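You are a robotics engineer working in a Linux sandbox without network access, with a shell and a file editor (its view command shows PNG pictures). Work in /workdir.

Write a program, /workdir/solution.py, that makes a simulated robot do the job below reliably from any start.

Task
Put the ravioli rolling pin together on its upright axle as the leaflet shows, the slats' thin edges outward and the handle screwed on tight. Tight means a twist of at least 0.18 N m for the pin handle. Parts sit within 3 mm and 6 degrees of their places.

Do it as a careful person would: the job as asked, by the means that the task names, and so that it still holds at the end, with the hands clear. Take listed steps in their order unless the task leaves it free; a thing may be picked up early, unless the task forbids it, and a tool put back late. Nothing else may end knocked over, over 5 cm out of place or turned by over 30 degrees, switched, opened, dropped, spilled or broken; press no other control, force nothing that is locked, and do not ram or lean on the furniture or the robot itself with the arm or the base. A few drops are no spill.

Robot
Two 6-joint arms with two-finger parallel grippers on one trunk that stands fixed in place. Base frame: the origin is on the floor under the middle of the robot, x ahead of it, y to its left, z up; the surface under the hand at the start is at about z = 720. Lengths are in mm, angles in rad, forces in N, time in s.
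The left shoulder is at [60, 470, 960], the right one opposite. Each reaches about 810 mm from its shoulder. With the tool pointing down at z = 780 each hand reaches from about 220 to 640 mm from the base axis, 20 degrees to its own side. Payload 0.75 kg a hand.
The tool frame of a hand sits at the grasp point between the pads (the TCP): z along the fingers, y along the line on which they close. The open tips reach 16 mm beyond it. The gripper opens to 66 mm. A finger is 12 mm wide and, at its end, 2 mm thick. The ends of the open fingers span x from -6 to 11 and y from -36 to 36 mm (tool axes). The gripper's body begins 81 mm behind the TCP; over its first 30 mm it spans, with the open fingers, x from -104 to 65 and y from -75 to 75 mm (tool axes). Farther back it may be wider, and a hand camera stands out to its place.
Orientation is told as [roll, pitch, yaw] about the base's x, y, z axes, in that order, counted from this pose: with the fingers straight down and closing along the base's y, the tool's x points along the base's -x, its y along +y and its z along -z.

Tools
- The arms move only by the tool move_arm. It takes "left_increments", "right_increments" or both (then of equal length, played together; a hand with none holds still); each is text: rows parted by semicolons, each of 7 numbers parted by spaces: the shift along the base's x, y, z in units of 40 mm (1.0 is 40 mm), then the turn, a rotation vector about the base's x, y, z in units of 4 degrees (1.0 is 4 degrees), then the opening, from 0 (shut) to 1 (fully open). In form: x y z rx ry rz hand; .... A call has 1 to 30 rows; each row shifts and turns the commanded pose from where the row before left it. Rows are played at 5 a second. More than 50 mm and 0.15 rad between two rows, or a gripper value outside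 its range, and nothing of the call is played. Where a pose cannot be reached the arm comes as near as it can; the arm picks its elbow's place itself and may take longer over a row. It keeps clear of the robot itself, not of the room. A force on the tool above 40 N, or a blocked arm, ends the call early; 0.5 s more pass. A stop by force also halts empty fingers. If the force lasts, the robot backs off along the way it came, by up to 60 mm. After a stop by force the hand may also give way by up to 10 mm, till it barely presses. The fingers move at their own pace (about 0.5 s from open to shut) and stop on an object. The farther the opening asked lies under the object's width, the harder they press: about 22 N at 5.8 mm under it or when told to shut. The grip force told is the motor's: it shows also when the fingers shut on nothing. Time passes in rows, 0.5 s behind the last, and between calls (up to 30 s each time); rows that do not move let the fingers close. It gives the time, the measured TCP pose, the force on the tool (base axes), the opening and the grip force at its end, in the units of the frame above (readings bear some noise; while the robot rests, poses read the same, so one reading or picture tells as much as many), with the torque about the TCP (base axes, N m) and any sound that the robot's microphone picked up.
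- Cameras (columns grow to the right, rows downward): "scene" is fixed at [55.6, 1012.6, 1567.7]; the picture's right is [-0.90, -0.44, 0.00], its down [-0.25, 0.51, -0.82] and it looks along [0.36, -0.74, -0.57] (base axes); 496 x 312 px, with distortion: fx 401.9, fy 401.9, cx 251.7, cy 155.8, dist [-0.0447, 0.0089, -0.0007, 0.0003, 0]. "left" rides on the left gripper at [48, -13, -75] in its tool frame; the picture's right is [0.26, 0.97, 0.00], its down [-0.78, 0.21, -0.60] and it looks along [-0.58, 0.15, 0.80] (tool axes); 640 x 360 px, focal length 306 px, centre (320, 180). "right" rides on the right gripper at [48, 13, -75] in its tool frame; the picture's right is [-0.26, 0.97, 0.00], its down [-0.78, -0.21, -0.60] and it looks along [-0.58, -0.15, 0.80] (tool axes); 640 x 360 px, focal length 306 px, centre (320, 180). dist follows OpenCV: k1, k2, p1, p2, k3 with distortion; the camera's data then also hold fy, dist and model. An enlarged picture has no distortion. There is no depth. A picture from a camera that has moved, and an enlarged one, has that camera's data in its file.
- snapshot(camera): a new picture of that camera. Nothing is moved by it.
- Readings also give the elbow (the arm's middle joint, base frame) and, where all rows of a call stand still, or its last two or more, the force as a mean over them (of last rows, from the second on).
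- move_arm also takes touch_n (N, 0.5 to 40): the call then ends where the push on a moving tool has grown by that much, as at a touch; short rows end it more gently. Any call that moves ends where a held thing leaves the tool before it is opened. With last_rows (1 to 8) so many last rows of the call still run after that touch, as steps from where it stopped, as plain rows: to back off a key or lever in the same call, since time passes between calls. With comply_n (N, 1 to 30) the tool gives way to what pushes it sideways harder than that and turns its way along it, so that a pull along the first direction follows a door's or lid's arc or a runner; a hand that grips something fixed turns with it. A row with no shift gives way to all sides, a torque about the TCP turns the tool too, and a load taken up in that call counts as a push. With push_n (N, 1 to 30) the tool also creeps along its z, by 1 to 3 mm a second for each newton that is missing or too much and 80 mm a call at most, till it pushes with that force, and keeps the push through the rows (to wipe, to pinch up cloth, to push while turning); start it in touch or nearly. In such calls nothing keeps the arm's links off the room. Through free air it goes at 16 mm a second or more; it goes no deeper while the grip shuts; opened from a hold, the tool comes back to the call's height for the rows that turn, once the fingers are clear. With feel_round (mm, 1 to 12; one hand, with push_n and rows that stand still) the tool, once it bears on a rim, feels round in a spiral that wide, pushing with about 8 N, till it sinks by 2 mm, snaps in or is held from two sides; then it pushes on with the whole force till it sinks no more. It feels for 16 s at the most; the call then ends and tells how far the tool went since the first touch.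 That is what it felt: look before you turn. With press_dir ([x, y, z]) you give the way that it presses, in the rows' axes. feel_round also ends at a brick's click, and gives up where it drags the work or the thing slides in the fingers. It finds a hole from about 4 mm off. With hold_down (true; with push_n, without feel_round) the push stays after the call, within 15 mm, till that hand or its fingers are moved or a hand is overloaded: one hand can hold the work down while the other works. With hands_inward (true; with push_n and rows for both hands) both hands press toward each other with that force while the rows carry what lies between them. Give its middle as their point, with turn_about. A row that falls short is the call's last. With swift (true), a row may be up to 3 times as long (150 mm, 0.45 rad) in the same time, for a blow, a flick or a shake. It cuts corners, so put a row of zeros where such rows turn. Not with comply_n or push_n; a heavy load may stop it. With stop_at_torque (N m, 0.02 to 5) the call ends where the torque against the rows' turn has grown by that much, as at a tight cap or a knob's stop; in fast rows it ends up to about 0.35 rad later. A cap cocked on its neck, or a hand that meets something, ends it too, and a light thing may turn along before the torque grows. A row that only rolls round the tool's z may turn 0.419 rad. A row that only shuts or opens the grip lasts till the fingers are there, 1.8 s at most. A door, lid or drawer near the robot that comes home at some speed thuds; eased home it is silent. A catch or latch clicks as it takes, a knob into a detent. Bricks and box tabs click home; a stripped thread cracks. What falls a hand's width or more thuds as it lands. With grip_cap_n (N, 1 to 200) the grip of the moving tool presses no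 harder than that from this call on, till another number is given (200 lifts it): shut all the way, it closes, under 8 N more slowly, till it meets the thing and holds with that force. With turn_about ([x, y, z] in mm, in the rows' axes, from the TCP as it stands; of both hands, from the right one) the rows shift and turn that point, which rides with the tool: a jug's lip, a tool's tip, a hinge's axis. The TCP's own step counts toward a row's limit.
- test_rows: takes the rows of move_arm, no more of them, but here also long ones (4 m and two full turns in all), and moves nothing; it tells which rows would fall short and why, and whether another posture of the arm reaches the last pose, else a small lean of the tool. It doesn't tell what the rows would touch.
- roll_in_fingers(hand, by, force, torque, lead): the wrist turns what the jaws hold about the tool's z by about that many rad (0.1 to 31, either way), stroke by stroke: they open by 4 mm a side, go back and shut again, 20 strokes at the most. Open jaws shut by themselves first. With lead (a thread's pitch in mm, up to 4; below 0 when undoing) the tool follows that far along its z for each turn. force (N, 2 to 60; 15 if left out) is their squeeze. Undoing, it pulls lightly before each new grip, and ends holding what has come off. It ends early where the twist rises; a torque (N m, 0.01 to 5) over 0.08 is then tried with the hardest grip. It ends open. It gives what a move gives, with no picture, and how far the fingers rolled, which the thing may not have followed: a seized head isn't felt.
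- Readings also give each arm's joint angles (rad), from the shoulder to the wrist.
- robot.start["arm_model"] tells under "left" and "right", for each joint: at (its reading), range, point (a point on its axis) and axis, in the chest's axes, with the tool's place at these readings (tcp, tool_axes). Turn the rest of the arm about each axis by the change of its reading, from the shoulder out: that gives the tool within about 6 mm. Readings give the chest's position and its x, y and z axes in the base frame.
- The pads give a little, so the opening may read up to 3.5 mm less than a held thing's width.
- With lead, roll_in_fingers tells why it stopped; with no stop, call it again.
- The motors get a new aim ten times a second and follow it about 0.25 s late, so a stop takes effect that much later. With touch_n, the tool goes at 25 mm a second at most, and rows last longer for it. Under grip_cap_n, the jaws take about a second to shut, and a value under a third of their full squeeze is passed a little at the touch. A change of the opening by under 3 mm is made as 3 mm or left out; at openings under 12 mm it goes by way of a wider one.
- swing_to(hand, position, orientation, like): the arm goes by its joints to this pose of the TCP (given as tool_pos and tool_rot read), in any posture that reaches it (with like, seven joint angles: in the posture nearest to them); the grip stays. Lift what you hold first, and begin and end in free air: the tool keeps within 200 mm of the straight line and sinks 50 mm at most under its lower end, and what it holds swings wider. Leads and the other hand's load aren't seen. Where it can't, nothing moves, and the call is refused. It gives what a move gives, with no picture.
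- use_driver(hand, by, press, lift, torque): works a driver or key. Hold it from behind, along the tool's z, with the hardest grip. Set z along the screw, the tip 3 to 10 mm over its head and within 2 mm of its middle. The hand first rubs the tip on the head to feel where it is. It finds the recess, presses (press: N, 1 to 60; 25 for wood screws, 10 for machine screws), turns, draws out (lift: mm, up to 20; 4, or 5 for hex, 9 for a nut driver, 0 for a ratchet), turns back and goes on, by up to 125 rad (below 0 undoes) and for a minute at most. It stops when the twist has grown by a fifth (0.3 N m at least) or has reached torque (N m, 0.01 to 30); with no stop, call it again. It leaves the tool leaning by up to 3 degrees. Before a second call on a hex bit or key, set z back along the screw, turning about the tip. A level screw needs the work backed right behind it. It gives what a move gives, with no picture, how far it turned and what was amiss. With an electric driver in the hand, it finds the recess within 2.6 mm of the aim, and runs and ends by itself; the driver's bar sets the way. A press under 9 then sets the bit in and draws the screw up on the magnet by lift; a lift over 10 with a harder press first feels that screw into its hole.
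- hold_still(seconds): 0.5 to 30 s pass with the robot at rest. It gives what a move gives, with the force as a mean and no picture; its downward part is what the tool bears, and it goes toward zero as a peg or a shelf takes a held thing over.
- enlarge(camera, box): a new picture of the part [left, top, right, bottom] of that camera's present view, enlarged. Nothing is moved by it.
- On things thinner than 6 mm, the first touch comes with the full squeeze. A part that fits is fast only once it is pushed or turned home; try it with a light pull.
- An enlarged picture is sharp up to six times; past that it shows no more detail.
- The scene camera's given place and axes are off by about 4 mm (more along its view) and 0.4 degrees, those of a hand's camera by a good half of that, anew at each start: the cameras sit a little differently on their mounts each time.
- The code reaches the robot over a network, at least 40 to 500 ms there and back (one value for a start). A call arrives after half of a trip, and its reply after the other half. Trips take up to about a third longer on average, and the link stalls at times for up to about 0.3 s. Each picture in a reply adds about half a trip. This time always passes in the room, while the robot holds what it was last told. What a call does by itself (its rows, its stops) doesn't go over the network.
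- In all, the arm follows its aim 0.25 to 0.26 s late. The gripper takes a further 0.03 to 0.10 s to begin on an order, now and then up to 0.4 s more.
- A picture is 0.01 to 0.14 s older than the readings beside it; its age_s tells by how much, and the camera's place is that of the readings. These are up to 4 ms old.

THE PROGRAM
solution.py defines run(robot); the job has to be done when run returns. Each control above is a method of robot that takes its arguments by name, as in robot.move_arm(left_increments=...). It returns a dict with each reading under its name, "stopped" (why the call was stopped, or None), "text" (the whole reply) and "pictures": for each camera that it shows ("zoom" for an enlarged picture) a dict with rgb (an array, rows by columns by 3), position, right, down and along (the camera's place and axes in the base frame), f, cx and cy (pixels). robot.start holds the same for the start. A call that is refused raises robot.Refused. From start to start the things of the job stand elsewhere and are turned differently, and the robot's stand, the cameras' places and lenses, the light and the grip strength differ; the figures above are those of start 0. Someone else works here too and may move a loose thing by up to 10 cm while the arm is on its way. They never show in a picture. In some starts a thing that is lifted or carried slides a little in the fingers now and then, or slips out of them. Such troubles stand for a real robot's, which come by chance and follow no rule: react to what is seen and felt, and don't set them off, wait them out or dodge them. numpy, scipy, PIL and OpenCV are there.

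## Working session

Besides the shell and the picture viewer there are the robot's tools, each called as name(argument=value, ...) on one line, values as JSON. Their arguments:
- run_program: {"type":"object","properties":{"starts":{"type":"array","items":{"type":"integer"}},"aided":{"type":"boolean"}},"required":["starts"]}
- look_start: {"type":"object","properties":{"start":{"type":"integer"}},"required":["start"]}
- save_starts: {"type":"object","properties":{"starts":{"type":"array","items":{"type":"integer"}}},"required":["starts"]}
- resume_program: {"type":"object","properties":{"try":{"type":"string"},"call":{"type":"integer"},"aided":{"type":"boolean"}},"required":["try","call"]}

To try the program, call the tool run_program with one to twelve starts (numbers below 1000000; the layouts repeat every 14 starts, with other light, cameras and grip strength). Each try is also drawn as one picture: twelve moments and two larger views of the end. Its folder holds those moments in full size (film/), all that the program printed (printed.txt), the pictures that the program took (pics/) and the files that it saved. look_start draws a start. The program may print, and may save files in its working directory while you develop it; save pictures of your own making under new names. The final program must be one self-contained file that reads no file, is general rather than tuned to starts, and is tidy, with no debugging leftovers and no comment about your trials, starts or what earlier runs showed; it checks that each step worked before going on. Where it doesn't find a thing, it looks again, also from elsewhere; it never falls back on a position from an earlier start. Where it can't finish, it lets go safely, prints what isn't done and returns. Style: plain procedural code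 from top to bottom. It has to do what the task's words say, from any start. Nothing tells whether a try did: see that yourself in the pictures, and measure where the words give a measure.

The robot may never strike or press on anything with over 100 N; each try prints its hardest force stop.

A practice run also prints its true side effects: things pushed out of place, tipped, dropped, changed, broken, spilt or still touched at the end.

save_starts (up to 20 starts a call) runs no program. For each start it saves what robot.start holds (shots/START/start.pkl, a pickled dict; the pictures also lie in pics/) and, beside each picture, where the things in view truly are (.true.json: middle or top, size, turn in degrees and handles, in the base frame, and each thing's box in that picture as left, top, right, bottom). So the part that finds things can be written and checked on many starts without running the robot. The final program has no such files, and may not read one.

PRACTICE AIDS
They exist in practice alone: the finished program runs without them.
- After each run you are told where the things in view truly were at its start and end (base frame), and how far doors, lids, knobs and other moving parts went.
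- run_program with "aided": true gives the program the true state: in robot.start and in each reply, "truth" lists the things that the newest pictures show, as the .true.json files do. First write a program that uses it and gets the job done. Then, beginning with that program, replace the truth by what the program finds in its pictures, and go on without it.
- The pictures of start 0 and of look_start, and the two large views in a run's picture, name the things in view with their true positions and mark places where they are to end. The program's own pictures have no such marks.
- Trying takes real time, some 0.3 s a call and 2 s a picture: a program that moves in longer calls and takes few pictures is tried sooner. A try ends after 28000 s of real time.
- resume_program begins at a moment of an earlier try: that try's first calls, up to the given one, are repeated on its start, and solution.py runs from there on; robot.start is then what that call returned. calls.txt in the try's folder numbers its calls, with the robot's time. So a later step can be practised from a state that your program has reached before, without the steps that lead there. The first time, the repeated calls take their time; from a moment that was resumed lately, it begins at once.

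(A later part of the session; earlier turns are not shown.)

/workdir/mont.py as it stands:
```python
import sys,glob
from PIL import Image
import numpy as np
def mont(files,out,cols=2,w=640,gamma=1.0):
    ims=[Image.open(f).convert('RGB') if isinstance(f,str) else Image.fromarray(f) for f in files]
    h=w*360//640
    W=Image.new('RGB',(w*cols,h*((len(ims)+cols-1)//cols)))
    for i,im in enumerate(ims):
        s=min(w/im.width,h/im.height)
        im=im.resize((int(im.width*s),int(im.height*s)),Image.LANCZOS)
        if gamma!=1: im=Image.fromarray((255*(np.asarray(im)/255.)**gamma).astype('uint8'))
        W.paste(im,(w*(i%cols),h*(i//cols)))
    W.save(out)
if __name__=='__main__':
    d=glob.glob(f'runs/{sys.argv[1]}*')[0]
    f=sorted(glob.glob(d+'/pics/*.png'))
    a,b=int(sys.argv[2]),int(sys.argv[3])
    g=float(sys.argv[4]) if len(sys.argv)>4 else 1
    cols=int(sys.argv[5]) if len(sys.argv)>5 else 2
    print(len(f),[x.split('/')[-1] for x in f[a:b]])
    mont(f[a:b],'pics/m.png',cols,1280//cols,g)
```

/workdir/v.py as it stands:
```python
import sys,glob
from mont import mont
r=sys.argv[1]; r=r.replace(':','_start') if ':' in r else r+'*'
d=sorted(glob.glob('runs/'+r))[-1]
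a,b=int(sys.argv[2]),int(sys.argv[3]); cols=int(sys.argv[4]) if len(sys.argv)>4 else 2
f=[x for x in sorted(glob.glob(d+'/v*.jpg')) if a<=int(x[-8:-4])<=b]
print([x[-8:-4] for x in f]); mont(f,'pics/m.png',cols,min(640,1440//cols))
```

```bash
cd /workdir && sed -n 186,360p runs/027_start5/say.txt | cut -c1-200
```

```text
[435 620s]   obs l slat stored True share 0.99 359 [-0.6  0.2 -0.7] [-0.1  0.  -0.7]
[436 620s] facing [[ 95. 100.]
 [ 35. 200.]
 [ 31. 300.]
 [ 29.   0.]]
[436 620s]   obs l slat stored True share 0.95 226 [ 0.2 -0.3  0.1] [-0.  -0.3 -0.4]
[436 620s] room 0.21 0.60 [-30.9  22.1   0. ]
[444 635s]   settle 32.13 -> 1.35 in 3
[445 635s]   obs l slat stored True share 0.87 175 [ 0.3  0.8 -0.7] [ 0.2 -0.1 -0.1]
[446 637s]   settle 13.06 -> 0.41 in 1
[447 637s]   obs l slat stored True share 0.88 176 [-0.   0.3 -0.6] [ 0.2 -0.   0. ]
[448 638s]   settle 2.62 -> 0.71 in 1
[451 644s] gap slat 12.50 22.00
[457 657s]   obs l slat stored False share 0.44 180 [-0.1  0.1 -0. ] [-0.  -0.3 -0.5]
[457 657s]   obs l holder fixed False share 0.92 160 [ 6.7 -5.9 -0.1] [ 0.2  0.4 14.7]
[457 657s]   obs l slat stored False share 0.26 155 [-3.6 -0.6  4.8] [-1.2 -0.4  1.2]
[457 657s] dragged [-30.9  22.1   0. ] [-24.6  23.3   3.9] 1 dis[6,6,0] sle[5,6,1] dis[6,6,1] sle[5,6,1] dis[5,6,0] sle[6,6,1] dis[5,6,1] sla[3,5,0] sla[5,4,0] sla[-1,7,0] sla[0,2,0] col[1,6,0] han[4,
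[457 657s] direct slat 2.83 [497.8 212.2 804.1]
[463 665s]   settle 32.83 -> 0.20 in 1
[464 665s]   obs l slat stored True share 0.80 264 [0.1 0.9 0.1] [0.1 0.  0.9]
[465 667s]   settle 13.52 -> 0.85 in 1
[466 667s]   obs l slat stored True share 0.82 264 [ 0.7  0.7 -0.9] [ 0.1 -0.1  0.5]
[468 670s]   settle 2.56 -> 0.34 in 2
[470 673s] gap slat 12.50 21.70
[471 677s] seat 1.89 35.27 [0.5 0.6 0.8 1.1 1.2 1.9]
[478 684s]   obs r slat held True share 0.99 142 [-0.   0.   1.1] [-0.2  0.7  1.1]
[480 688s]   settle 7.20 -> 1.47 in 1
[482 689s]   obs r slat held True share 0.96 365 [ 1.2 -0.3 -0.1] [ 0.2 -0.7 -0.4]
[482 689s]   obs r disc placed True share 0.83 150 [ 0.5 -0.2 -0.2] [ 0.  -0.2 -0. ]
[484 692s]   settle 1.38 -> 0.90 in 2
[489 698s]   obs r slat held True share 0.81 289 [ 0.6 -0.  -0.3] [-0.1  0.2 -0.4]
[489 698s]   obs r disc placed True share 0.86 161 [-0.   0.6 -0.2] [ 0.2  0.1 -0.1]
[492 703s]   settle 1.24 -> 0.80 in 3
[493 705s] dip 248 239 238.96 [ 0.1 -0.1  0.1 -0.1 -0.8  0.2] [1.0, -0.5, -0.1]
[494 711s] lower 131.27 130.17 [ 0.7  0.5  1.2  0.1 -0.2 -0. ] [1.1, 0.9, 2.7]
[499 720s] pressed 2.44 [0.6, 0.0, 4.8]
[501 722s] dis[5,6,0] sle[6,6,1] dis[5,6,0] sle[5,6,1] dis[5,6,0] sle[5,6,1] dis[5,6,1] sla[2,6,0] sla[5,6,0] sla[3,6,0] sla[3,6,0] col[1,6,0] han[4,7,0] axl[5,6,0] hol[3,7,0]
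[501 722s] MARK part8
[513 740s]   settle 36.25 -> 1.38 in 7
[517 746s]   settle 36.01 -> 1.48 in 3
[519 748s] gap stud 6.50 22.50
[524 757s]   settle 2.10 -> 1.47 in 2
[526 760s] gap stud 6.50 21.80
[531 767s]   obs l disc placed True share 0.92 189 [-0.3 -0.3 -0.3] [ 0.1  0.3 -1.4]
[531 767s] direct slat 2.85 [438.4 215.1 803.8]
[539 780s]   settle 34.22 -> 1.58 in 2
[540 780s]   obs l slat stored True share 0.68 178 [-0.1  0.3  0.4] [-0.1 -0.1  0.4]
[541 781s]   settle 12.42 -> 1.01 in 1
[542 781s]   obs l slat stored True share 0.68 175 [ 0.2  0.  -0.3] [-0.1 -0.1  0.3]
[543 783s]   settle 3.20 -> 0.72 in 1
[545 785s] gap slat 12.90 21.80
[546 790s] seat 1.90 35.27 [0.5 0.6 0.8 0.9 1.1 2.2]
[553 796s]   obs r slat held True share 0.99 231 [ 0.2 -1.6  1.3] [-2.2  0.3  0.6]
[555 801s]   settle 7.74 -> 1.49 in 1
[557 802s]   obs r slat held True share 0.98 272 [1.2 0.5 0.7] [ 0.1 -0.4 -0.5]
[557 802s]   obs r disc placed True share 0.82 147 [-0.4 -0.7  0.2] [-0.  -0.  -0.1]
[557 802s]   settle 1.06 -> 1.06 in 0
[561 808s] REFUSED swing_to it found no way there; nothing moved
[564 811s]   obs r slat held True share 0.99 271 [-1.5 -2.6 -3.2] [-0.1 -0.2  0.2]
[564 811s]   obs r disc placed True share 0.87 161 [-0.8 -0.8  0.4] [-0.1 -0.3  0. ]
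[565 813s]   settle 2.19 -> 0.79 in 1
[566 815s] dip 248 239 242.56 [ 2.3  1.1 -3.6 -0.2 -0.8  0.3] [-8.7, 4.3, -2.6]
[567 821s] lower 131.27 171.08 [ -3.8  17.1 -39.8   2.1   1.1   0.1] [3.9, -4.2, 18.9]
[569 826s]   settle 7.32 -> 1.17 in 1
[571 827s]   obs r slat held False share 0.31 506 [-3.3  1.   1.9] [0.2 0.5 0.2]
[571 827s]   obs r slat held True share 0.50 516 [ 0.1 -9.5  0.7] [-7.3  0.2 -0.5]
[571 827s]   obs r disc placed False share 0.12 173 [-0.6 -0.5 -0.3] [ 0.1 -0.   0.1]
[572 829s]   settle 18.90 -> 1.17 in 1
[577 836s]   obs r slat held True share 0.54 385 [-2.2  6.4  3. ] [ 0.8 -0.2 -3.8]
[577 836s]   obs r disc placed False share 0.21 146 [-2.8 -1.2  1.3] [-0.1 -0.1 -1.5]
[580 841s]   settle 3.66 -> 1.00 in 3
[581 841s]   obs r slat held False share 0.39 263 [-0.2 -1.4  1. ] [0.3 0.1 0. ]
[581 841s]   obs r slat held True share 0.71 371 [ 2.5 -6.3  4. ] [ 0.7 -1.1  1.8]
[581 841s]   obs r disc placed False share 0.28 148 [-4.3  1.  -5.3] [0.4 0.6 1.2]
[582 843s]   settle 6.02 -> 1.07 in 1
[583 843s]   obs r slat held True share 0.67 269 [0.7 0.3 0.5] [0.3 0.1 0.1]
[583 843s]   obs r disc placed False share 0.24 154 [-4.7 -0.2 -1.4] [0.1 0.5 1.4]
[584 845s]   settle 1.93 -> 0.85 in 1
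[585 847s] dip 248 239 238.08 [-1.7  0.6  0.9  0.  -0.6  0.2] [3.6, -1.9, 0.1]
[586 853s] lower 131.27 164.27 [ -1.8  15.  -33.    1.9   0.7   0.1] [2.5, -1.5, 16.6]
[588 858s]   settle 7.18 -> 1.18 in 1
[590 859s]   obs r slat held False share 0.19 261 [ 0.9  3.6 -1.6] [ 0.6 -0.7 -0.4]
[590 859s]   obs r slat held True share 0.50 387 [  1.4 -11.1   6.9] [-12.5  -0.9   0.8]
[590 859s]   obs r disc placed False share 0.27 162 [3.3 1.2 0.3] [-0.  -0.3  2.6]
[591 862s]   settle 29.51 -> 0.93 in 1
[596 868s]   obs r slat held True share 0.62 481 [ 0.3  0.8 10.4] [-0.2  2.1  0.2]
[596 868s]   obs r disc placed False share 0.17 148 [-1.1 -0.6 -2.1] [ 0.2  0.1 -2.2]
[598 872s]   settle 2.72 -> 0.99 in 2
[599 872s]   obs r slat held True share 0.78 284 [-1.  -2.3 -0.9] [-0.5 -0.5  0.2]
[599 872s]   obs r disc placed False share 0.16 152 [-3.1 -2.2 -0.9] [-0.   0.1 -5.8]
[600 874s]   settle 2.72 -> 0.73 in 1
[601 874s]   obs r slat held True share 0.77 277 [-0.7 -1.2 -0.7] [-0.3 -0.   0.1]
[601 874s]   obs r disc placed False share 0.19 156 [-1.6 -1.5 -1. ] [ 0.1  0.1 -1.8]
[603 877s]   settle 2.10 -> 0.65 in 2
[604 879s] dip 248 239 238.76 [ 1.2  0.8  0.2 -0.1 -0.6  0.2] [-2.3, 0.6, -1.5]
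[605 885s] lower 131.27 168.55 [ -5.2  12.9 -37.3   2.1   1.1   0.1] [2.6, -2.0, 16.8]
[607 890s]   settle 7.64 -> 1.26 in 1
[609 892s]   obs r slat held False share 0.48 500 [1.7 0.2 8.1] [ 0.4 -0.1  0.2]
[609 892s]   obs r slat held True share 0.82 466 [-0.8 -6.1 10.9] [ -6.7  -0.6 -13.6]
[609 892s]   obs r disc placed False share 0.34 137 [ 0.3  2.9 -7.9] [ 1.1  0.4 -0.5]
[611 896s]   settle 18.30 -> 0.67 in 2
[616 902s]   obs r slat held True share 0.50 303 [1.1 0.3 2.3] [-0.3  0.2  0.4]
[616 902s]   obs r disc placed False share 0.40 129 [-0.6  0.6 -7. ] [ 0.8 -0.1 -2.3]
[619 907s]   settle 1.33 -> 0.62 in 3
[620 909s] dip 248 239 238.63 [ 0.  -0.9  0.4 -0.6 -0.3 -0.3] [0.8, -2.3, 0.1]
[621 915s] lower 131.27 166.22 [ -7.4   9.7 -34.9   2.    1.3   0.1] [2.0, -2.9, 17.0]
[623 921s]   settle 7.51 -> 0.46 in 1
[625 922s]   obs r slat held False share 0.25 289 [ 0.9  1.4 -3.9] [ 0.1 -0.5 -0.7]
[625 922s]   obs r slat held False share 0.45 265 [-0.   2.7  0.8] [0.4 1.1 8.1]
[625 922s]   obs r slat held False share 0.43 289 [-10.5  11.1  -2.9] [ -0.4   8.2 -19.8]
[625 922s] TROUBLE at the axle the slat is not to be seen in the fingers
[625 922s] TROUBLE the slat is not to be seen in the fingers
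[627 926s] seat 1.49 123.45 [0.6 0.4 1.4 1.9 0.6 1.1]
[631 928s]   obs r slat held False share 0.23 287 [ 1.6 -9.9  8.7] [-16.5  10.9  30.1]
[633 933s]   settle 7.51 -> 1.06 in 1
[635 934s]   obs r slat held False share 0.08 275 [ 7.8 -8.7 -1.7] [ 12.8  -6.6 -10.5]
[635 934s]   obs r slat held False share 0.12 273 [  9.1 -11.1  -1. ] [13.5 -8.  -8.7]
[635 934s]   obs r slat held False share 0.14 306 [ 3.1 -4.  -5.3] [  9.4  -2.  -13.7]
[635 934s] TROUBLE at the axle the slat is not to be seen in the fingers
[635 934s] TROUBLE the slat is not to be seen in the fingers
[638 938s]   obs l slat held False share 0.16 152 [25.3 -4.2 -3.5] [  2.3 -30.7 -15. ]
[638 938s]   obs l slat held False share 0.17 133 [17.3 11.2 -3. ] [  8.9 -26.   16.2]
[638 938s]   obs l slat held False share 0.17 175 [ 28.8 -17.   -1.8] [-11.3 -36.2  -0.3]
[638 938s] TROUBLE the slat is not to be seen in the fingers
[640 942s] seat 1.53 123.45 [0.6 0.4 1.4 1.9 0.7 1.1]
[644 944s]   obs r slat held False share 0.08 266 [26.6 32.  11.3] [ 51.4 -27.5  -3.7]
[644 944s]   obs r axle fixed False share 0.47 102 [-0.   0.   0.1] [ 0.  -0.   0.1]
[646 949s]   settle 7.70 -> 1.16 in 1
[648 950s]   obs r slat held False share 0.11 323 [11.6 13.9  0.9] [  1.7 -10.2 -17.8]
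[648 950s]   obs r slat held False share 0.11 302 [  6.5 -23.7 -11.7] [ 20.   10.1 -24. ]
[648 950s]   obs r slat held False share 0.13 292 [10.1 13.4  9.5] [  1.2  -5.9 -17.3]
[648 950s] TROUBLE at the axle the slat is not to be seen in the fingers
[648 950s] TROUBLE the slat is not to be seen in the fingers
[651 954s]   obs l slat held False share 0.22 164 [ 23.  -10.3   0.2] [  1.1 -32.1  -7.4]
[651 954s]   obs l slat held False share 0.13 182 [ 14.9 -12.1  14.7] [ -0.5 -37.1 -26.4]
[651 954s]   obs l slat held False share 0.19 169 [8.  6.1 5.1] [ 14.5 -27.3   7.1]
[651 954s] TROUBLE the slat is not to be seen in the fingers
[653 958s] seat 1.60 105.82 [0.6 0.4 1.4 1.9 0.7 1.1]
[657 960s]   obs r slat held False share 0.12 362 [-31.3  -8.8  38.4] [-8.7 49.7 16.4]
[659 965s]   settle 8.18 -> 1.09 in 1
[661 966s]   obs r slat held False share 0.13 232 [-21.7   3.8  13.6] [  4.9  25.  -10.5]
[661 966s]   obs r slat held False share 0.12 231 [-17.5   4.7  14.1] [ 3.9 21.3 -9.5]
[661 966s]   obs r slat held False share 0.13 233 [-14.5   4.5  14.6] [  3.4  19.1 -11.2]
[661 966s] TROUBLE at the axle the slat is not to be seen in the fingers
[661 966s] TROUBLE the slat is not to be seen in the fingers
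[664 970s]   obs l slat held True share 0.52 119 [ 2.5 21.2  3. ] [43.8 -3.2  0.3]
[670 979s]   obs l slat held False share 0.28 135 [-0.1 -0.4  1.4] [-0.9  0.   0.4]
[671 979s]   obs l slat held False share 0.44 117 [-0.2 -0.8 -0.8] [-1.  -0.3  0.8]
[671 979s]   obs l slat held False share 0.43 137 [-2.  -0.8  3. ] [-2.9  4.2  5. ]
[671 979s]   obs l slat held True share 0.53 136 [-2.5  1.6 -1.3] [-4.3  2.1 -2.2]
[673 985s] STOPPED move_arm stopped in row 10 (left hand): the force on the tool passed its limit at 40 N (the readings are from after the stop); the commanded pose is now the measured one
[673 985s] TROUBLE the left arm was stopped: stopped in row 10 (left hand): the force on the tool passed its limit at 40 N (the readings are from after the stop); the commanded pose is now the measure
[676 989s] seat 1.54 105.82 [0.7 0.6 0.8 0.4 1.  2.4]
[685 1000s]   obs r slat held False share 0.27 260 [ 2.1  6.2 -2.8] [-0.7 -0.1 -0.2]
[688 1006s]   settle 7.23 -> 0.89 in 2
[691 1008s]   obs r slat held False share 0.41 283 [3.7 4.1 0.4] [-0.7  0.1  9. ]
[691 1008s]   obs r slat held False share 0.42 311 [ 7.   3.8 -3.9] [-1.2 -2.9  9.3]
[691 1008s]   obs r slat held False share 0.16 386 [ 13.2  14.1 -20. ] [ 1.3 -9.8 -7.9]
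[691 1008s] TROUBLE at the axle the slat is not to be seen in the fingers
[691 1008s] TROUBLE the slat is not to be seen in the fingers
[694 1012s]   obs l slat held False share 0.29 196 [ 6.1 21.2 -5.8] [16.  -2.8  3. ]
[694 1012s]   obs l slat held False share 0.43 112 [-2.8 12.9 -7.6] [ 8.8  3.9 -9. ]
[694 1012s]   obs l slat held True share 0.54 114 [ -2.9  18.1 -31.5] [8.5 2.9 4. ]
[694 1012s] TROUBLE no free way for the left arm
[695 1012s]   obs l slat held False share 0.30 145 [-0.1 -0.1 -0.3] [ 0.  -0.1 -0.6]
[695 1012s]   obs l slat held False share 0.34 149 [-0.6 -1.   1.5] [ 0.6 -0.5  1. ]
[695 1012s]   obs l slat held False share 0.21 53 [ -6.4 -15.2   0.7] [ -5.4   1.  -17.6]
[695 1012s] TROUBLE the slat is not to be seen in the fingers
[698 1020s]   obs l slat held False share 0.26 50 [-16.   10.2   5.6] [ 12.1  12.4 -21. ]
[698 1020s]   obs l slat held False share 0.39 33 [-35.1  -9.5  14.5] [-1.3 25.2 -1.6]
[698 1020s]   obs l slat held False share 0.31 48 [-5.2  7.2  1.1] [ 11.9   2.7 -13.7]
[698 1020s] TROUBLE the slat is not to be seen in the fingers
[699 1022s] TROUBLE the left arm can't reach
[700 1023s] TROUBLE the left arm can't reach
[701 1024s] TROUBLE the left arm can't reach
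```

View /workdir/runs/027_start5/film.png

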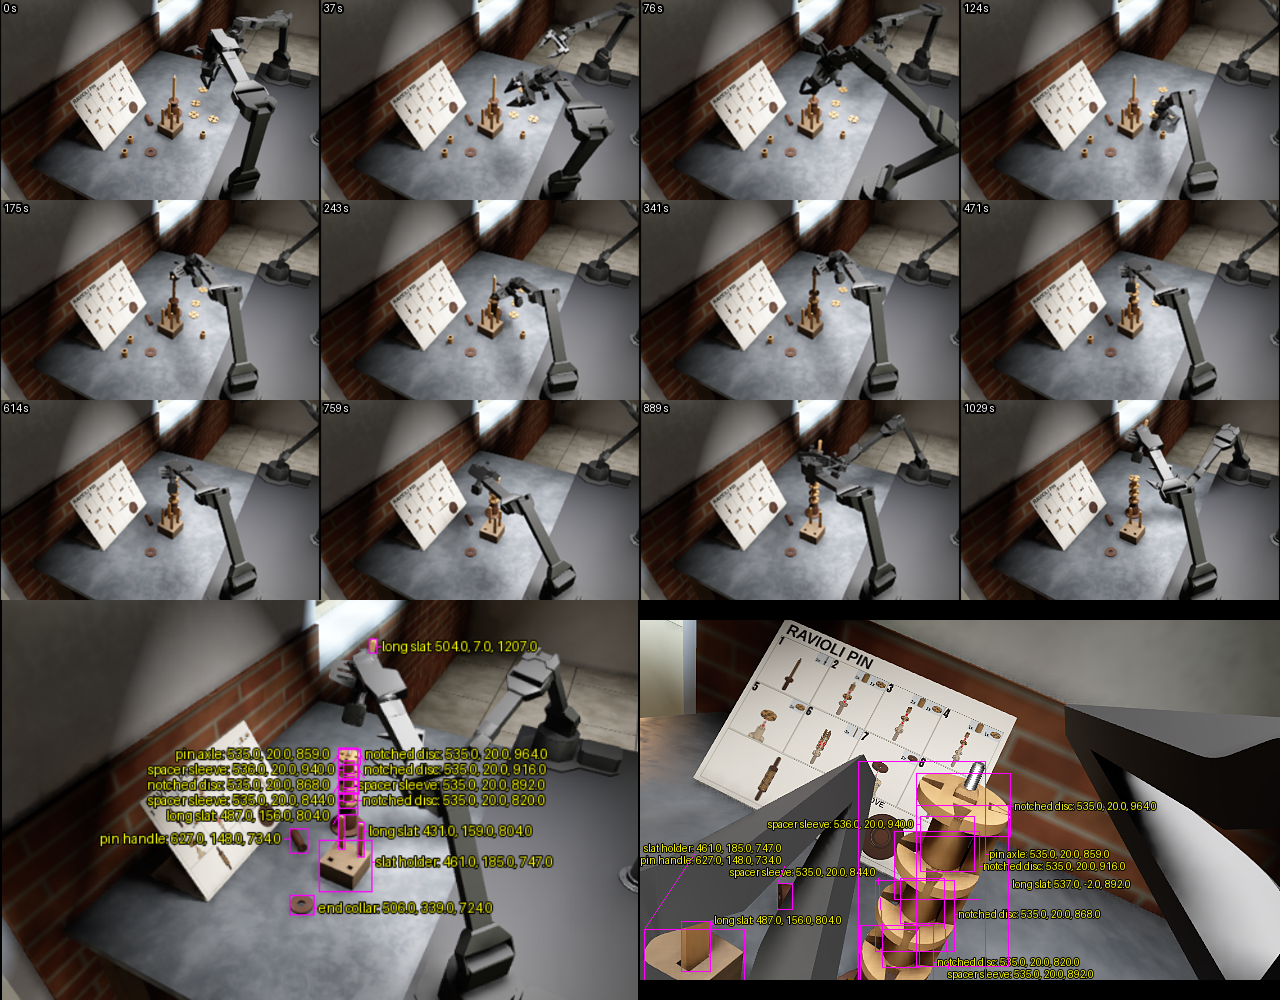

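```bash
cd /workdir && python3 v.py 027:5 553 583 3
```

```text
['0553', '0557', '0564', '0571', '0577', '0581', '0583']
```

View /workdir/pics/m.png

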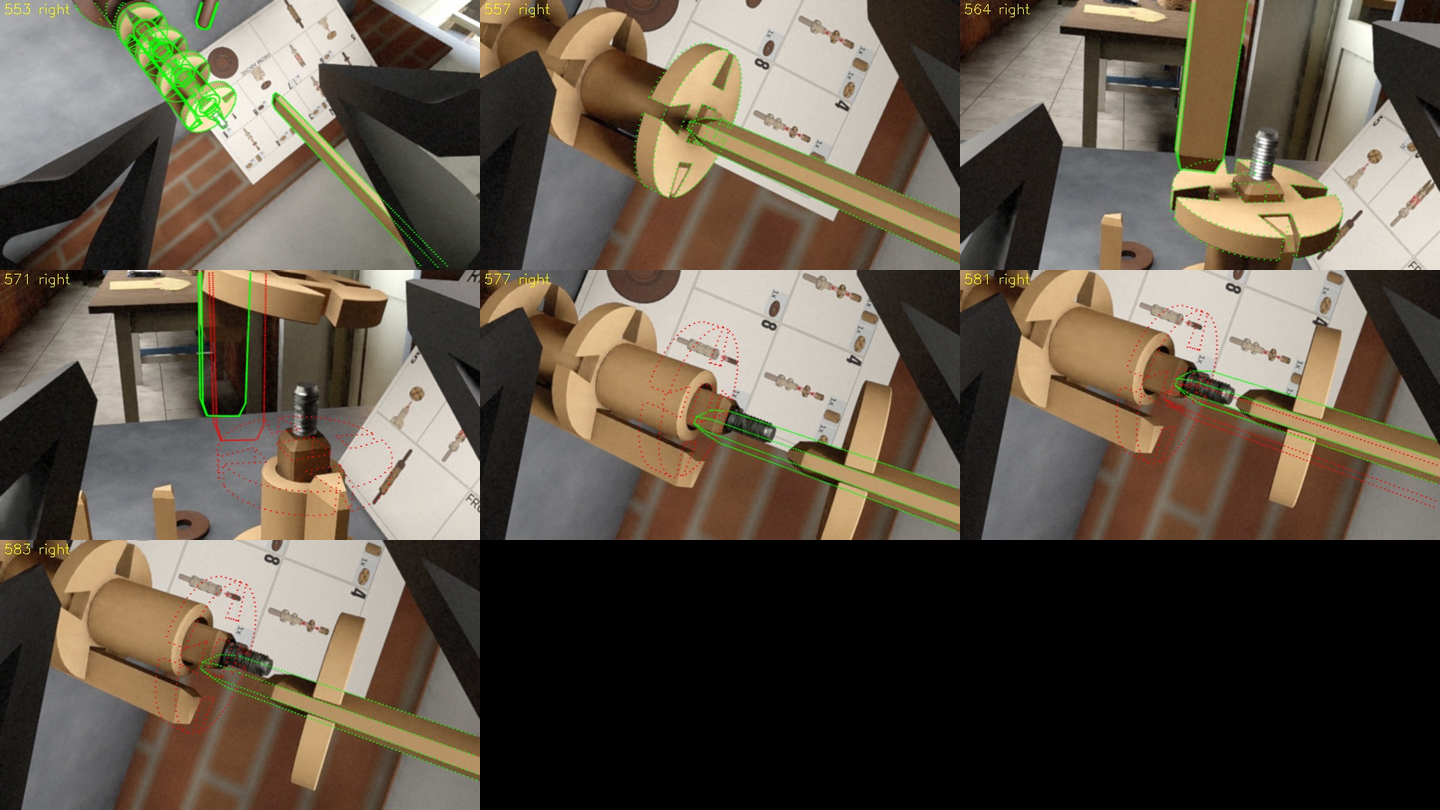

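```bash
cd /workdir && for s in 1 2 3 4 6 7 8 9 10 11 12; do echo "== $s"; grep 'dip 248\|lower 1[23][0-9]\.[0-9]* .*\|pressed' runs/027_start$s/say.txt | awk '/dip 248/{d=1} d' | cut -c1-130; done
```

```text
== 1
[456 662s] dip 248 239 246.76 [ 1.2  2.5 -7.7  0.3 -0.6 -0.1] [0.2, -0.5, 1.5]
[485 704s] dip 248 239 235.76 [ 0.6 -1.1  3.3 -0.5 -0.8  0.6] [-2.2, 1.7, -1.4]
[486 710s] lower 131.27 131.90 [ 1.6  0.4 -0.6  0.1 -0.   0.1] [1.7, -0.4, 3.5]
[491 718s] pressed 1.27 [-0.9, 1.2, 3.6]
[559 817s] dip 248 239 238.30 [ 1.3 -1.1  0.9 -0.5 -0.7  0.2] [-8.2, 3.9, -4.2]
[560 823s] lower 131.27 130.51 [ 1.9  2.   1.   0.1 -0.1  0.2] [-0.3, -0.8, 2.2]
[565 832s] pressed 2.50 [-1.2, 1.3, 5.1]
[640 944s] dip 248 239 242.97 [ 0.3  0.1 -3.8 -0.2 -0.4  0.2] [5.1, -2.9, 2.6]
[641 950s] lower 131.27 131.76 [ 1.1  4.1 -0.3  0.3 -0.1  0.1] [0.7, -0.4, 3.4]
[646 958s] pressed 1.93 [-2.2, 1.6, 3.2]
[718 1064s] dip 248 239 240.64 [ 0.1 -0.2 -1.5 -0.5 -0.   0.6] [0.6, -0.7, -0.2]
[719 1070s] lower 131.27 127.05 [-0.7  0.   4.3  0.  -0.1 -0. ] [0.8, -0.2, 3.2]
[724 1078s] pressed 1.93 [1.8, -1.2, 5.0]
== 2
[406 600s] dip 248 239 237.86 [ 0.  -0.6  0.6 -0.5 -0.8 -0.1] [-5.9, 7.3, -4.8]
[407 606s] lower 131.27 168.95 [-13.5   7.  -38.3   1.    2.    0.4] [2.4, -3.2, 19.2]
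[465 694s] dip 248 239 233.69 [-0.1 -1.3  4.7 -0.2 -0.7  0.4] [8.1, -4.6, 1.6]
[466 700s] lower 131.27 144.78 [ -2.6   5.3 -14.1   0.8   0.3  -0.1] [0.0, 2.0, 10.7]
[488 734s] dip 248 239 233.99 [ 0.8 -0.3  4.4 -0.7 -0.1 -0.1] [6.1, -3.0, 0.2]
[489 740s] lower 131.27 146.00 [ -3.4   5.7 -15.3   0.8   0.4  -0.1] [-0.1, -0.6, 10.3]
[510 773s] dip 248 239 239.08 [ 0.4  0.9 -0.6 -0.3 -0.8 -0. ] [-7.8, 2.3, -2.8]
[511 779s] lower 131.27 145.12 [ -4.4   4.8 -14.4   0.9   0.4  -0.1] [1.7, 0.1, 9.3]
[521 795s] dip 248 239 238.69 [-0.4  0.7 -0.2 -0.2 -0.  -0. ] [6.2, -2.7, 2.8]
[522 801s] lower 131.27 145.77 [ -4.2   4.2 -15.    0.9   0.5  -0.3] [-0.7, 0.7, 10.1]
[541 830s] dip 248 239 237.69 [ 1.3 -0.5  0.8 -0.3 -1.1  0.3] [-5.5, 1.7, -1.5]
[542 835s] lower 131.27 146.44 [ -3.4   5.4 -15.7   0.9   0.4  -0.3] [1.1, 2.3, 11.6]
[556 857s] dip 248 239 236.37 [ 0.   0.4  2.1 -0.8 -0.2  0.1] [3.4, -2.4, 0.2]
[557 863s] lower 131.27 146.60 [ -4.7   3.9 -15.9   0.8   0.5  -0.4] [0.9, 0.5, 12.3]
[617 953s] dip 248 239 238.15 [-1.4 -0.   0.4 -0.2 -0.7  0.3] [0.3, 1.2, -0.4]
[618 959s] lower 131.27 128.10 [0.4 1.3 2.7 0.  0.  0. ] [0.8, 1.2, 3.0]
[623 968s] pressed 1.92 [-8.6, 4.3, 3.0]
[685 1061s] dip 248 239 235.03 [-0.5 -1.2  3.4 -0.3 -0.7  0.2] [0.0, -0.6, 0.6]
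[686 1066s] lower 131.27 127.90 [-1.5  0.9  2.8  0.   0.1 -0. ] [1.6, 0.1, 3.4]
[691 1075s] pressed 1.75 [-0.3, 0.1, 4.0]
[748 1159s] dip 248 239 246.00 [ 0.2  3.6 -7.4  0.  -0.3 -0.2] [4.3, -1.3, 4.4]
[767 1186s] dip 248 239 237.25 [ 0.4 -0.6  1.3 -0.5 -0.8  0.4] [-3.0, 0.7, -2.8]
[768 1192s] lower 131.27 129.40 [-0.1  3.2  1.4  0.2  0.1  0.1] [2.0, -0.3, 2.6]
[773 1200s] pressed 2.57 [0.5, 0.5, 4.8]
[846 1306s] dip 248 239 246.48 [-1.   4.3 -7.9  0.5 -0.   0.6] [2.3, -1.2, 4.3]
[861 1328s] dip 248 239 238.89 [-1.7 -0.1 -0.2  0.  -0.7  0.4] [2.6, -1.3, 0.5]
[862 1334s] lower 131.27 130.51 [ 0.4  1.2  0.4 -0.   0.1  0.2] [1.0, -0.3, 2.9]
[867 1342s] pressed 0.92 [1.2, 0.8, 4.5]
== 3
[460 663s] dip 248 239 238.05 [ 0.5 -0.6  1.2 -0.4 -0.7  0.4] [0.7, -0.3, -1.7]
[461 668s] lower 131.27 130.92 [ 0.6  2.1  0.6  0.3 -0.1 -0.1] [2.1, 0.3, 3.6]
[466 677s] pressed 2.05 [2.0, -1.0, 6.0]
[551 802s] dip 248 239 234.26 [ 1.2 -1.   4.8 -0.7 -0.8  0.6] [-11.4, 5.9, -6.4]
[552 808s] lower 131.27 130.41 [-1.2  1.2  0.9  0.1  0.1 -0. ] [1.5, -1.2, 3.6]
[557 816s] pressed 2.47 [1.9, -1.1, 4.5]
[653 946s] dip 248 239 239.73 [ 0.1  0.3 -0.5 -0.3 -1.   0.1] [1.1, -1.4, 0.3]
[654 952s] lower 131.27 129.23 [-0.6  0.2  2.2 -0.1 -0.  -0. ] [2.0, -0.3, 3.2]
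[659 960s] pressed 2.26 [0.4, 0.6, 5.3]
[730 1067s] dip 248 239 237.73 [ 0.9  0.5  1.5 -0.4 -0.7  0.5] [-0.1, 0.1, -1.1]
[731 1072s] lower 131.27 128.93 [-0.3  0.   2.5 -0.1 -0.1 -0.1] [2.2, -0.1, 4.8]
[736 1080s] pressed 1.95 [2.1, -0.9, 5.4]
== 4
[419 636s] dip 248 239 233.17 [ 0.5 -0.8  6.  -0.6 -0.9  0.5] [3.5, -3.1, -0.1]
[420 641s] lower 131.27 128.92 [ 0.2  1.   2.6  0.  -0.2 -0.1] [1.8, -0.5, 3.2]
[425 651s] pressed 2.24 [3.7, -1.3, 5.6]
[491 751s] dip 248 239 236.00 [ 1.4 -1.7  3.1 -0.4 -0.3  0.4] [-8.1, 5.9, -4.8]
[492 756s] lower 131.27 130.31 [-1.8  2.   1.1  0.2  0.1 -0. ] [1.8, -1.2, 2.5]
[497 765s] pressed 0.91 [1.9, -1.6, 4.1]
[572 883s] dip 248 239 232.58 [ 0.5  0.3  6.5 -0.4 -0.9  0. ] [9.5, -6.6, 3.6]
[573 888s] lower 131.27 127.68 [ 0.7  0.3  3.7 -0.  -0.2 -0. ] [1.7, -0.8, 2.8]
[578 897s] pressed 2.44 [-1.3, 1.4, 5.1]
[654 1013s] dip 248 239 240.58 [ 2.   0.9 -1.5 -0.5 -0.2  0.5] [4.2, -2.2, 2.5]
[655 1019s] lower 131.27 131.85 [-0.7  0.2 -0.5  0.  -0.1 -0.1] [1.4, -0.9, 4.1]
[660 1028s] pressed 1.28 [2.8, -1.8, 4.3]
== 6
[562 765s] dip 248 239 240.08 [ 0.4 -0.1 -1.3  0.2 -0.3  0.4] [4.7, -3.1, 2.2]
[563 771s] lower 131.27 129.31 [ 0.   0.9  1.8  0.  -0.   0.1] [0.1, 0.0, 3.2]
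[568 779s] pressed 18.54 [-11.2, 5.8, 12.2]
== 7
[462 642s] dip 248 239 236.79 [ 4.1 -0.8  2.2 -0.1 -1.3  0.5] [-5.9, 2.2, -3.4]
[463 648s] lower 131.27 151.20 [ -3.7  11.3 -19.9   1.3   0.4  -0.4] [5.0, -1.2, 13.9]
[487 682s] dip 248 239 236.85 [ 1.4 -0.7  2.2 -0.9 -0.9  0.6] [-6.6, 2.0, -2.4]
[488 687s] lower 131.27 130.33 [-1.6  0.3  1.  -0.  -0.  -0. ] [1.8, -1.0, 3.7]
[493 695s] pressed 3.38 [1.7, 0.0, 6.1]
[562 790s] dip 248 239 246.56 [-0.2  4.5 -7.6  0.3 -0.6  0.6] [-1.0, 0.9, 1.9]
[582 819s] dip 248 239 239.78 [ 1.8 -0.6 -0.8 -0.5 -0.6  0.2] [-0.3, 1.0, -0.7]
[583 824s] lower 131.27 130.95 [-0.4 -0.   0.3  0.1 -0.1  0. ] [1.3, -1.3, 3.4]
[588 832s] pressed 2.92 [0.1, 0.2, 4.9]
[657 930s] dip 248 239 246.65 [-0.5  2.2 -7.7  0.1 -0.1  0.4] [3.5, -2.5, 5.0]
[671 949s] dip 248 239 238.96 [-0.6  0.7  0.  -0.3 -0.4  0.1] [7.9, -4.4, 4.5]
[672 954s] lower 131.27 133.47 [-2.   0.1 -2.2  0.2 -0.  -0.2] [0.8, -0.5, 3.2]
[677 963s] pressed 4.27 [0.6, 0.0, 5.4]
[744 1056s] dip 248 239 233.16 [-0.  -0.8  5.8 -0.5 -0.6  0.1] [9.0, -4.3, 2.1]
[745 1061s] lower 131.27 150.28 [ -4.2   8.3 -19.    1.3   0.2  -0.4] [5.3, -2.5, 13.0]
[766 1093s] dip 248 239 239.03 [-0.4  0.2 -0.  -0.5 -1.3  0.1] [5.5, -1.9, 0.9]
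[767 1099s] lower 131.27 130.90 [0.5 1.2 0.4 0.  0.  0. ] [2.0, -0.7, 4.0]
[772 1107s] pressed 1.73 [2.0, -0.2, 4.7]
== 8
[487 685s] dip 248 239 234.44 [ 1.2 -0.9  4.7 -0.7 -1.1  0.3] [2.9, -0.7, -0.7]
[488 690s] lower 131.27 132.12 [ 1.2  1.5 -0.7  0.1  0.   0. ] [1.3, -0.2, 4.3]
[493 698s] pressed 1.94 [2.0, -0.5, 4.3]
[561 794s] dip 248 239 246.84 [ 0.9  3.2 -7.8  0.2 -0.6  0.4] [3.1, -1.5, 3.6]
[576 813s] dip 248 239 236.84 [ 1.3  0.2  2.2 -0.4 -0.6  0. ] [-7.7, 5.0, -3.4]
[577 818s] lower 131.27 129.09 [ 0.3 -0.3  2.2 -0.  -0.1 -0.1] [1.9, -1.9, 3.7]
[582 827s] pressed 1.96 [-0.3, 1.1, 5.3]
[656 933s] dip 248 239 246.19 [ 0.5  2.9 -7.2 -0.2 -0.9 -0.1] [-6.7, 4.5, -0.1]
[677 962s] dip 248 239 239.18 [-0.6  0.4 -0.2 -0.1 -0.2  0.6] [-1.3, 0.4, -1.3]
[678 968s] lower 131.27 125.80 [-0.1  0.8  5.5 -0.   0.1  0.2] [3.1, -1.6, 2.1]
[683 976s] pressed 3.02 [1.9, -0.9, 6.3]
[749 1070s] dip 248 239 246.84 [ 0.6  1.6 -7.8 -0.1 -0.2  0.1] [2.7, -1.5, 2.8]
[769 1098s] dip 248 239 240.71 [ 0.4  1.1 -1.7 -0.3 -0.5  0.5] [-10.7, 6.4, -4.5]
[770 1103s] lower 131.27 131.60 [-0.9  0.6 -0.3  0.1  0.1 -0.2] [1.5, -0.4, 4.1]
[775 1112s] pressed 2.76 [2.5, -1.5, 4.1]
== 9
[467 651s] dip 248 239 247.52 [-0.4  2.1 -8.7  0.  -0.6 -0.1] [2.6, -2.5, 3.7]
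[487 678s] dip 248 239 237.19 [-0.3  0.9  1.6 -0.3 -0.4  0.4] [8.7, -5.2, 2.0]
[488 683s] lower 131.27 128.50 [ 0.2  0.2  2.6 -0.   0.   0. ] [2.0, -0.2, 3.6]
[493 691s] pressed 1.52 [2.0, -1.0, 5.3]
[598 844s] dip 248 239 246.22 [ 0.5  2.5 -7.3 -0.2 -0.3  0.1] [3.0, -3.2, 5.4]
[616 868s] dip 248 239 237.09 [ 1.  -0.7  1.9 -0.4 -0.5  0.4] [-2.3, 1.0, -2.4]
[617 874s] lower 131.27 130.87 [-1.3  2.3  0.4  0.1  0.1 -0.1] [1.9, -1.7, 3.4]
[622 882s] pressed 3.68 [0.6, -0.6, 5.1]
[719 1028s] dip 248 239 235.65 [ 1.3 -0.9  3.3 -0.6 -0.8  0.3] [-4.9, 3.8, -3.3]
[720 1033s] lower 131.27 128.65 [-0.2  1.2  2.6  0.1 -0.  -0. ] [2.3, -1.2, 3.7]
[725 1041s] pressed 3.29 [0.2, -0.1, 4.7]
[798 1149s] dip 248 239 246.33 [-0.   2.9 -7.4  0.2 -0.3  0.4] [7.1, -4.2, 6.2]
[819 1178s] dip 248 239 239.35 [ 0.4  0.4 -0.4 -0.5 -0.8  0.5] [1.6, -0.8, -0.3]
[820 1184s] lower 131.27 128.38 [-0.2  1.6  2.9  0.1 -0.  -0. ] [2.1, -0.9, 3.0]
[825 1193s] pressed 1.51 [0.4, 0.2, 5.8]
== 10
[590 804s] dip 248 239 234.83 [-0.3 -1.6  4.  -0.5 -0.8  0.2] [1.9, -2.0, 1.0]
[591 810s] lower 131.27 128.00 [-0.3  2.7  3.1  0.1  0.1  0. ] [2.1, 0.5, 4.4]
[596 818s] pressed 1.57 [-1.2, 1.7, 4.5]
[664 916s] dip 248 239 246.82 [-0.6  2.4 -8.   0.1 -0.4 -0.1] [1.3, -1.3, 3.8]
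[676 934s] dip 248 239 237.26 [-0.2  0.2  1.6 -0.4 -0.6  0.3] [-2.5, 1.1, -0.8]
[677 940s] lower 131.27 128.11 [ 0.4  1.1  3.  -0.1 -0.  -0.1] [1.6, -1.0, 3.7]
[682 948s] pressed 1.41 [2.1, 0.1, 5.6]
== 11
[477 740s] dip 248 239 238.77 [ 0.  -0.4  0.3 -0.4 -1.1  0.5] [-8.5, 4.1, -2.8]
[478 745s] lower 131.27 131.31 [-0.5  0.8  0.1  0.1  0.1  0.2] [1.8, 0.0, 2.9]
[483 754s] pressed 2.71 [3.1, -0.5, 4.7]
[544 850s] dip 248 239 246.80 [ 0.3  2.7 -7.6  0.1 -0.5  0.4] [-7.0, 3.5, -1.1]
[576 899s] dip 248 239 241.20 [-0.1 -0.  -2.   0.  -0.2 -0. ] [2.5, -0.9, 0.3]
[577 904s] lower 131.27 130.61 [-1.2  0.4  0.9  0.   0.1 -0.1] [1.0, 0.7, 2.8]
[582 913s] pressed 3.03 [2.2, 0.1, 6.0]
[657 1031s] dip 248 239 247.06 [-2.   3.5 -7.8  0.  -0.8 -0. ] [-5.1, 2.5, -1.1]
[672 1053s] dip 248 239 237.12 [-1.3 -0.3  2.1 -0.6 -0.3  0.1] [5.2, -3.3, 1.2]
[673 1059s] lower 131.27 128.28 [-2.1  1.1  3.2  0.1  0.1  0. ] [0.3, -0.8, 3.2]
[678 1068s] pressed 2.50 [-1.1, 1.0, 5.5]
[762 1197s] dip 248 239 236.08 [ 0.4 -0.9  3.2 -0.2 -1.   0.7] [1.2, -0.5, -0.5]
[768 1211s] pressed 55.12 [-2.1, 4.6, 27.3]
== 12
[506 674s] dip 248 239 239.78 [-0.2  0.3 -0.6 -0.4 -0.9  0.2] [-7.9, 4.4, -3.4]
[507 680s] lower 131.27 129.86 [-0.6  0.6  1.5 -0.  -0.  -0. ] [1.9, -0.3, 3.0]
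[512 688s] pressed 1.86 [2.6, -0.1, 5.0]
[573 774s] dip 248 239 239.99 [-1.5 -0.1 -0.9 -0.4 -0.5  0.1] [1.7, 0.3, 0.1]
[574 780s] lower 131.27 131.16 [ 0.4  0.6  0.2  0.  -0.1 -0.1] [2.3, -0.9, 3.7]
[579 787s] pressed 1.34 [1.5, -0.9, 4.3]
[657 898s] dip 248 239 240.90 [-1.6  0.3 -1.8 -0.3 -0.2  0.3] [-0.3, 0.2, -0.4]
[658 904s] lower 131.27 130.95 [-0.4  1.5  0.4  0.1  0.3  0. ] [2.8, -0.2, 3.2]
[663 912s] pressed 1.62 [2.1, -0.8, 3.7]
[732 1010s] dip 248 239 246.86 [-1.   3.3 -7.8  0.1 -0.6  0. ] [-3.2, 1.8, 1.2]
[752 1037s] dip 248 239 237.57 [ 0.6 -1.4  1.5 -0.7 -0.3  0.4] [-1.2, 1.1, -1.1]
[753 1042s] lower 131.27 129.97 [-0.5  0.6  1.4  0.1 -0.  -0.1] [1.3, -1.9, 3.4]
[758 1051s] pressed 2.42 [2.6, -2.2, 4.1]
```

```bash
cd /workdir; sed -n 168,232p runs/027_start2/say.txt | cut -c1-160; python3 v.py 027:2 375 470 4
```

```text
[361 533s]   settle 33.72 -> 1.09 in 1
[362 533s]   obs l slat stored True share 0.84 176 [-0.1  0.6 -0.4] [ 0.  -0.1 -0.1]
[363 535s]   settle 13.12 -> 0.63 in 1
[364 535s]   obs l slat stored True share 0.88 178 [ 0.3  0.3 -0.4] [ 0.1 -0.1  0.1]
[366 538s]   settle 2.44 -> 0.77 in 2
[368 541s] gap slat 12.50 20.70
[369 545s] seat 1.90 35.27 [ 1.   0.6  0.8 -0.9  1.2 -2.1]
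[380 563s] REFUSED swing_to it found no way there; nothing moved
[383 566s]   obs r slat held True share 0.89 195 [ 1.1 -1.7  2.6] [ 1.3  0.6 -0.2]
[385 571s]   settle 7.68 -> 1.31 in 1
[388 574s]   obs r slat held True share 0.91 289 [-0.   1.6 -1.3] [ 0.3 -0.6 -0. ]
[388 574s]   obs r disc placed True share 0.70 180 [-0.6 -0.5  2.2] [1.  0.4 0.1]
[393 583s]   settle 2.19 -> 0.46 in 5
[398 589s] REFUSED swing_to it found no way there; nothing moved
[401 592s]   obs r slat held True share 0.85 272 [ 1.  -0.3  0.9] [-1.6  0.  -0.5]
[401 592s]   obs r disc placed True share 0.84 146 [-0.5  1.2 -0.3] [ 0.7  0.2 -0.2]
[403 596s]   settle 3.34 -> 0.91 in 2
[404 596s]   obs r slat held True share 0.80 265 [ 0.4 -1.2  0.5] [-0.3 -0.1  0.1]
[404 596s]   obs r disc placed True share 0.78 153 [-0.5 -0.8 -0.3] [0.2 0.2 0. ]
[405 598s]   settle 1.84 -> 0.80 in 1
[406 600s] dip 248 239 237.86 [ 0.  -0.6  0.6 -0.5 -0.8 -0.1] [-5.9, 7.3, -4.8]
[407 606s] lower 131.27 168.95 [-13.5   7.  -38.3   1.    2.    0.4] [2.4, -3.2, 19.2]
[411 614s]   settle 7.41 -> 1.38 in 3
[413 616s]   obs r slat held False share 0.45 496 [1.2 4.3 5.6] [ 0.4  0.3 -0.6]
[413 616s]   obs r slat held True share 0.61 258 [-7.2  6.  -0.5] [ 1.4  6.  -2.5]
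[413 616s]   obs r disc placed True share 0.83 154 [-1.5 -1.7  0.2] [ 0.3  0.1 -1.2]
[414 618s]   settle 16.03 -> 0.89 in 1
[420 626s]   obs r slat held False share 0.31 274 [4.5 1.  0.6] [-0.3 -2.6 -0.4]
[420 626s]   obs r slat held False share 0.39 508 [ 8.3 -8.2  2.7] [-6.  -4.9  0.9]
[420 626s]   obs r slat held False share 0.36 268 [ 10.5 -15.9   0.2] [-13.2  -6.   15.3]
[420 626s] TROUBLE at the axle the slat is not to be seen in the fingers
[420 626s] TROUBLE the slat is not to be seen in the fingers
[422 630s] seat 1.90 35.27 [0.4 0.5 0.8 1.  1.3 2.1]
[430 639s]   obs r slat held True share 1.00 330 [ 8.6 -7.  31.5] [-5.3 -7.1  4.2]
[430 639s]   obs r axle fixed False share 0.38 101 [ 0. -0. -0.] [ 0.  -0.1 -0.1]
[432 644s]   settle 7.37 -> 0.74 in 1
[434 646s]   obs r slat held True share 0.79 273 [-2.9 -3.7  0.5] [-0.3  0.1 -1.4]
[434 646s]   obs r disc placed True share 0.72 149 [-0.7  0.3 -0.5] [-0.1 -0.1  0.1]
[444 662s]   settle 4.57 -> 1.17 in 10
[450 671s]   obs r slat held True share 0.88 304 [-2.9 -0.9 -0.9] [-0.2  0.6 -0.9]
[450 671s]   obs r disc placed True share 0.78 187 [-0.4 -0.8  0.1] [-0.1  0.3  0. ]
[453 676s]   settle 3.07 -> 1.12 in 3
[454 676s]   obs r slat held True share 0.89 305 [ 0.5  0.7 -0.9] [ 0.3 -0.3 -0.4]
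[454 676s]   obs r disc placed True share 0.79 149 [-0.  -0.6 -0.7] [-0.1  0.3  0.1]
[464 692s]   settle 1.80 -> 1.37 in 10
[465 694s] dip 248 239 233.69 [-0.1 -1.3  4.7 -0.2 -0.7  0.4] [8.1, -4.6, 1.6]
[466 700s] lower 131.27 144.78 [ -2.6   5.3 -14.1   0.8   0.3  -0.1] [0.0, 2.0, 10.7]
[468 706s]   settle 7.63 -> 1.26 in 1
[470 707s]   obs r slat held True share 0.93 298 [ 0.9 -0.7  1.6] [-0.4 -0.4 -0.8]
[470 707s]   obs r disc placed True share 0.81 154 [ 0.2 -0.3 -0.6] [-0.1  0.2 -2.1]
[471 709s]   settle 1.88 -> 1.14 in 1
[475 714s]   obs r slat held True share 1.00 253 [0.2 0.1 2. ] [-2.1  0.1  1.2]
[475 714s]   obs r disc placed True share 0.77 146 [0.3 1.5 0. ] [ 0.1 -0.1  0.1]
[476 716s]   settle 3.83 -> 1.10 in 1
[477 716s]   obs r slat held True share 0.97 256 [0.4 0.9 0.5] [ 0.2 -0.1 -0.1]
[477 716s]   obs r disc placed True share 0.75 153 [ 0.8  0.5 -0.8] [-0.  -0.2 -0. ]
[487 732s]   settle 0.90 -> 0.86 in 10
[488 734s] dip 248 239 233.99 [ 0.8 -0.3  4.4 -0.7 -0.1 -0.1] [6.1, -3.0, 0.2]
[489 740s] lower 131.27 146.00 [ -3.4   5.7 -15.3   0.8   0.4  -0.1] [-0.1, -0.6, 10.3]
[491 746s]   settle 8.88 -> 2.38 in 1
[494 748s]   obs r slat held True share 0.87 367 [ 0.7 -1.1  0.7] [-1.7 -0.6  0.2]
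[494 748s]   obs r disc placed True share 0.75 161 [ 1.4  0.7 -1.6] [ 0.1 -0.4 -0.5]
[496 752s]   settle 2.00 -> 0.53 in 2
[501 759s]   obs r slat held True share 0.94 288 [-1.2 -1.5 -1.5] [-0.2  0.3 -0.8]
[501 759s]   obs r disc placed True share 0.85 172 [ 0.3 -1.   0.2] [-0.2  0.4 -0.2]
['0376', '0383', '0388', '0401', '0404', '0413', '0420', '0428', '0430', '0434', '0450', '0454', '0470']
```

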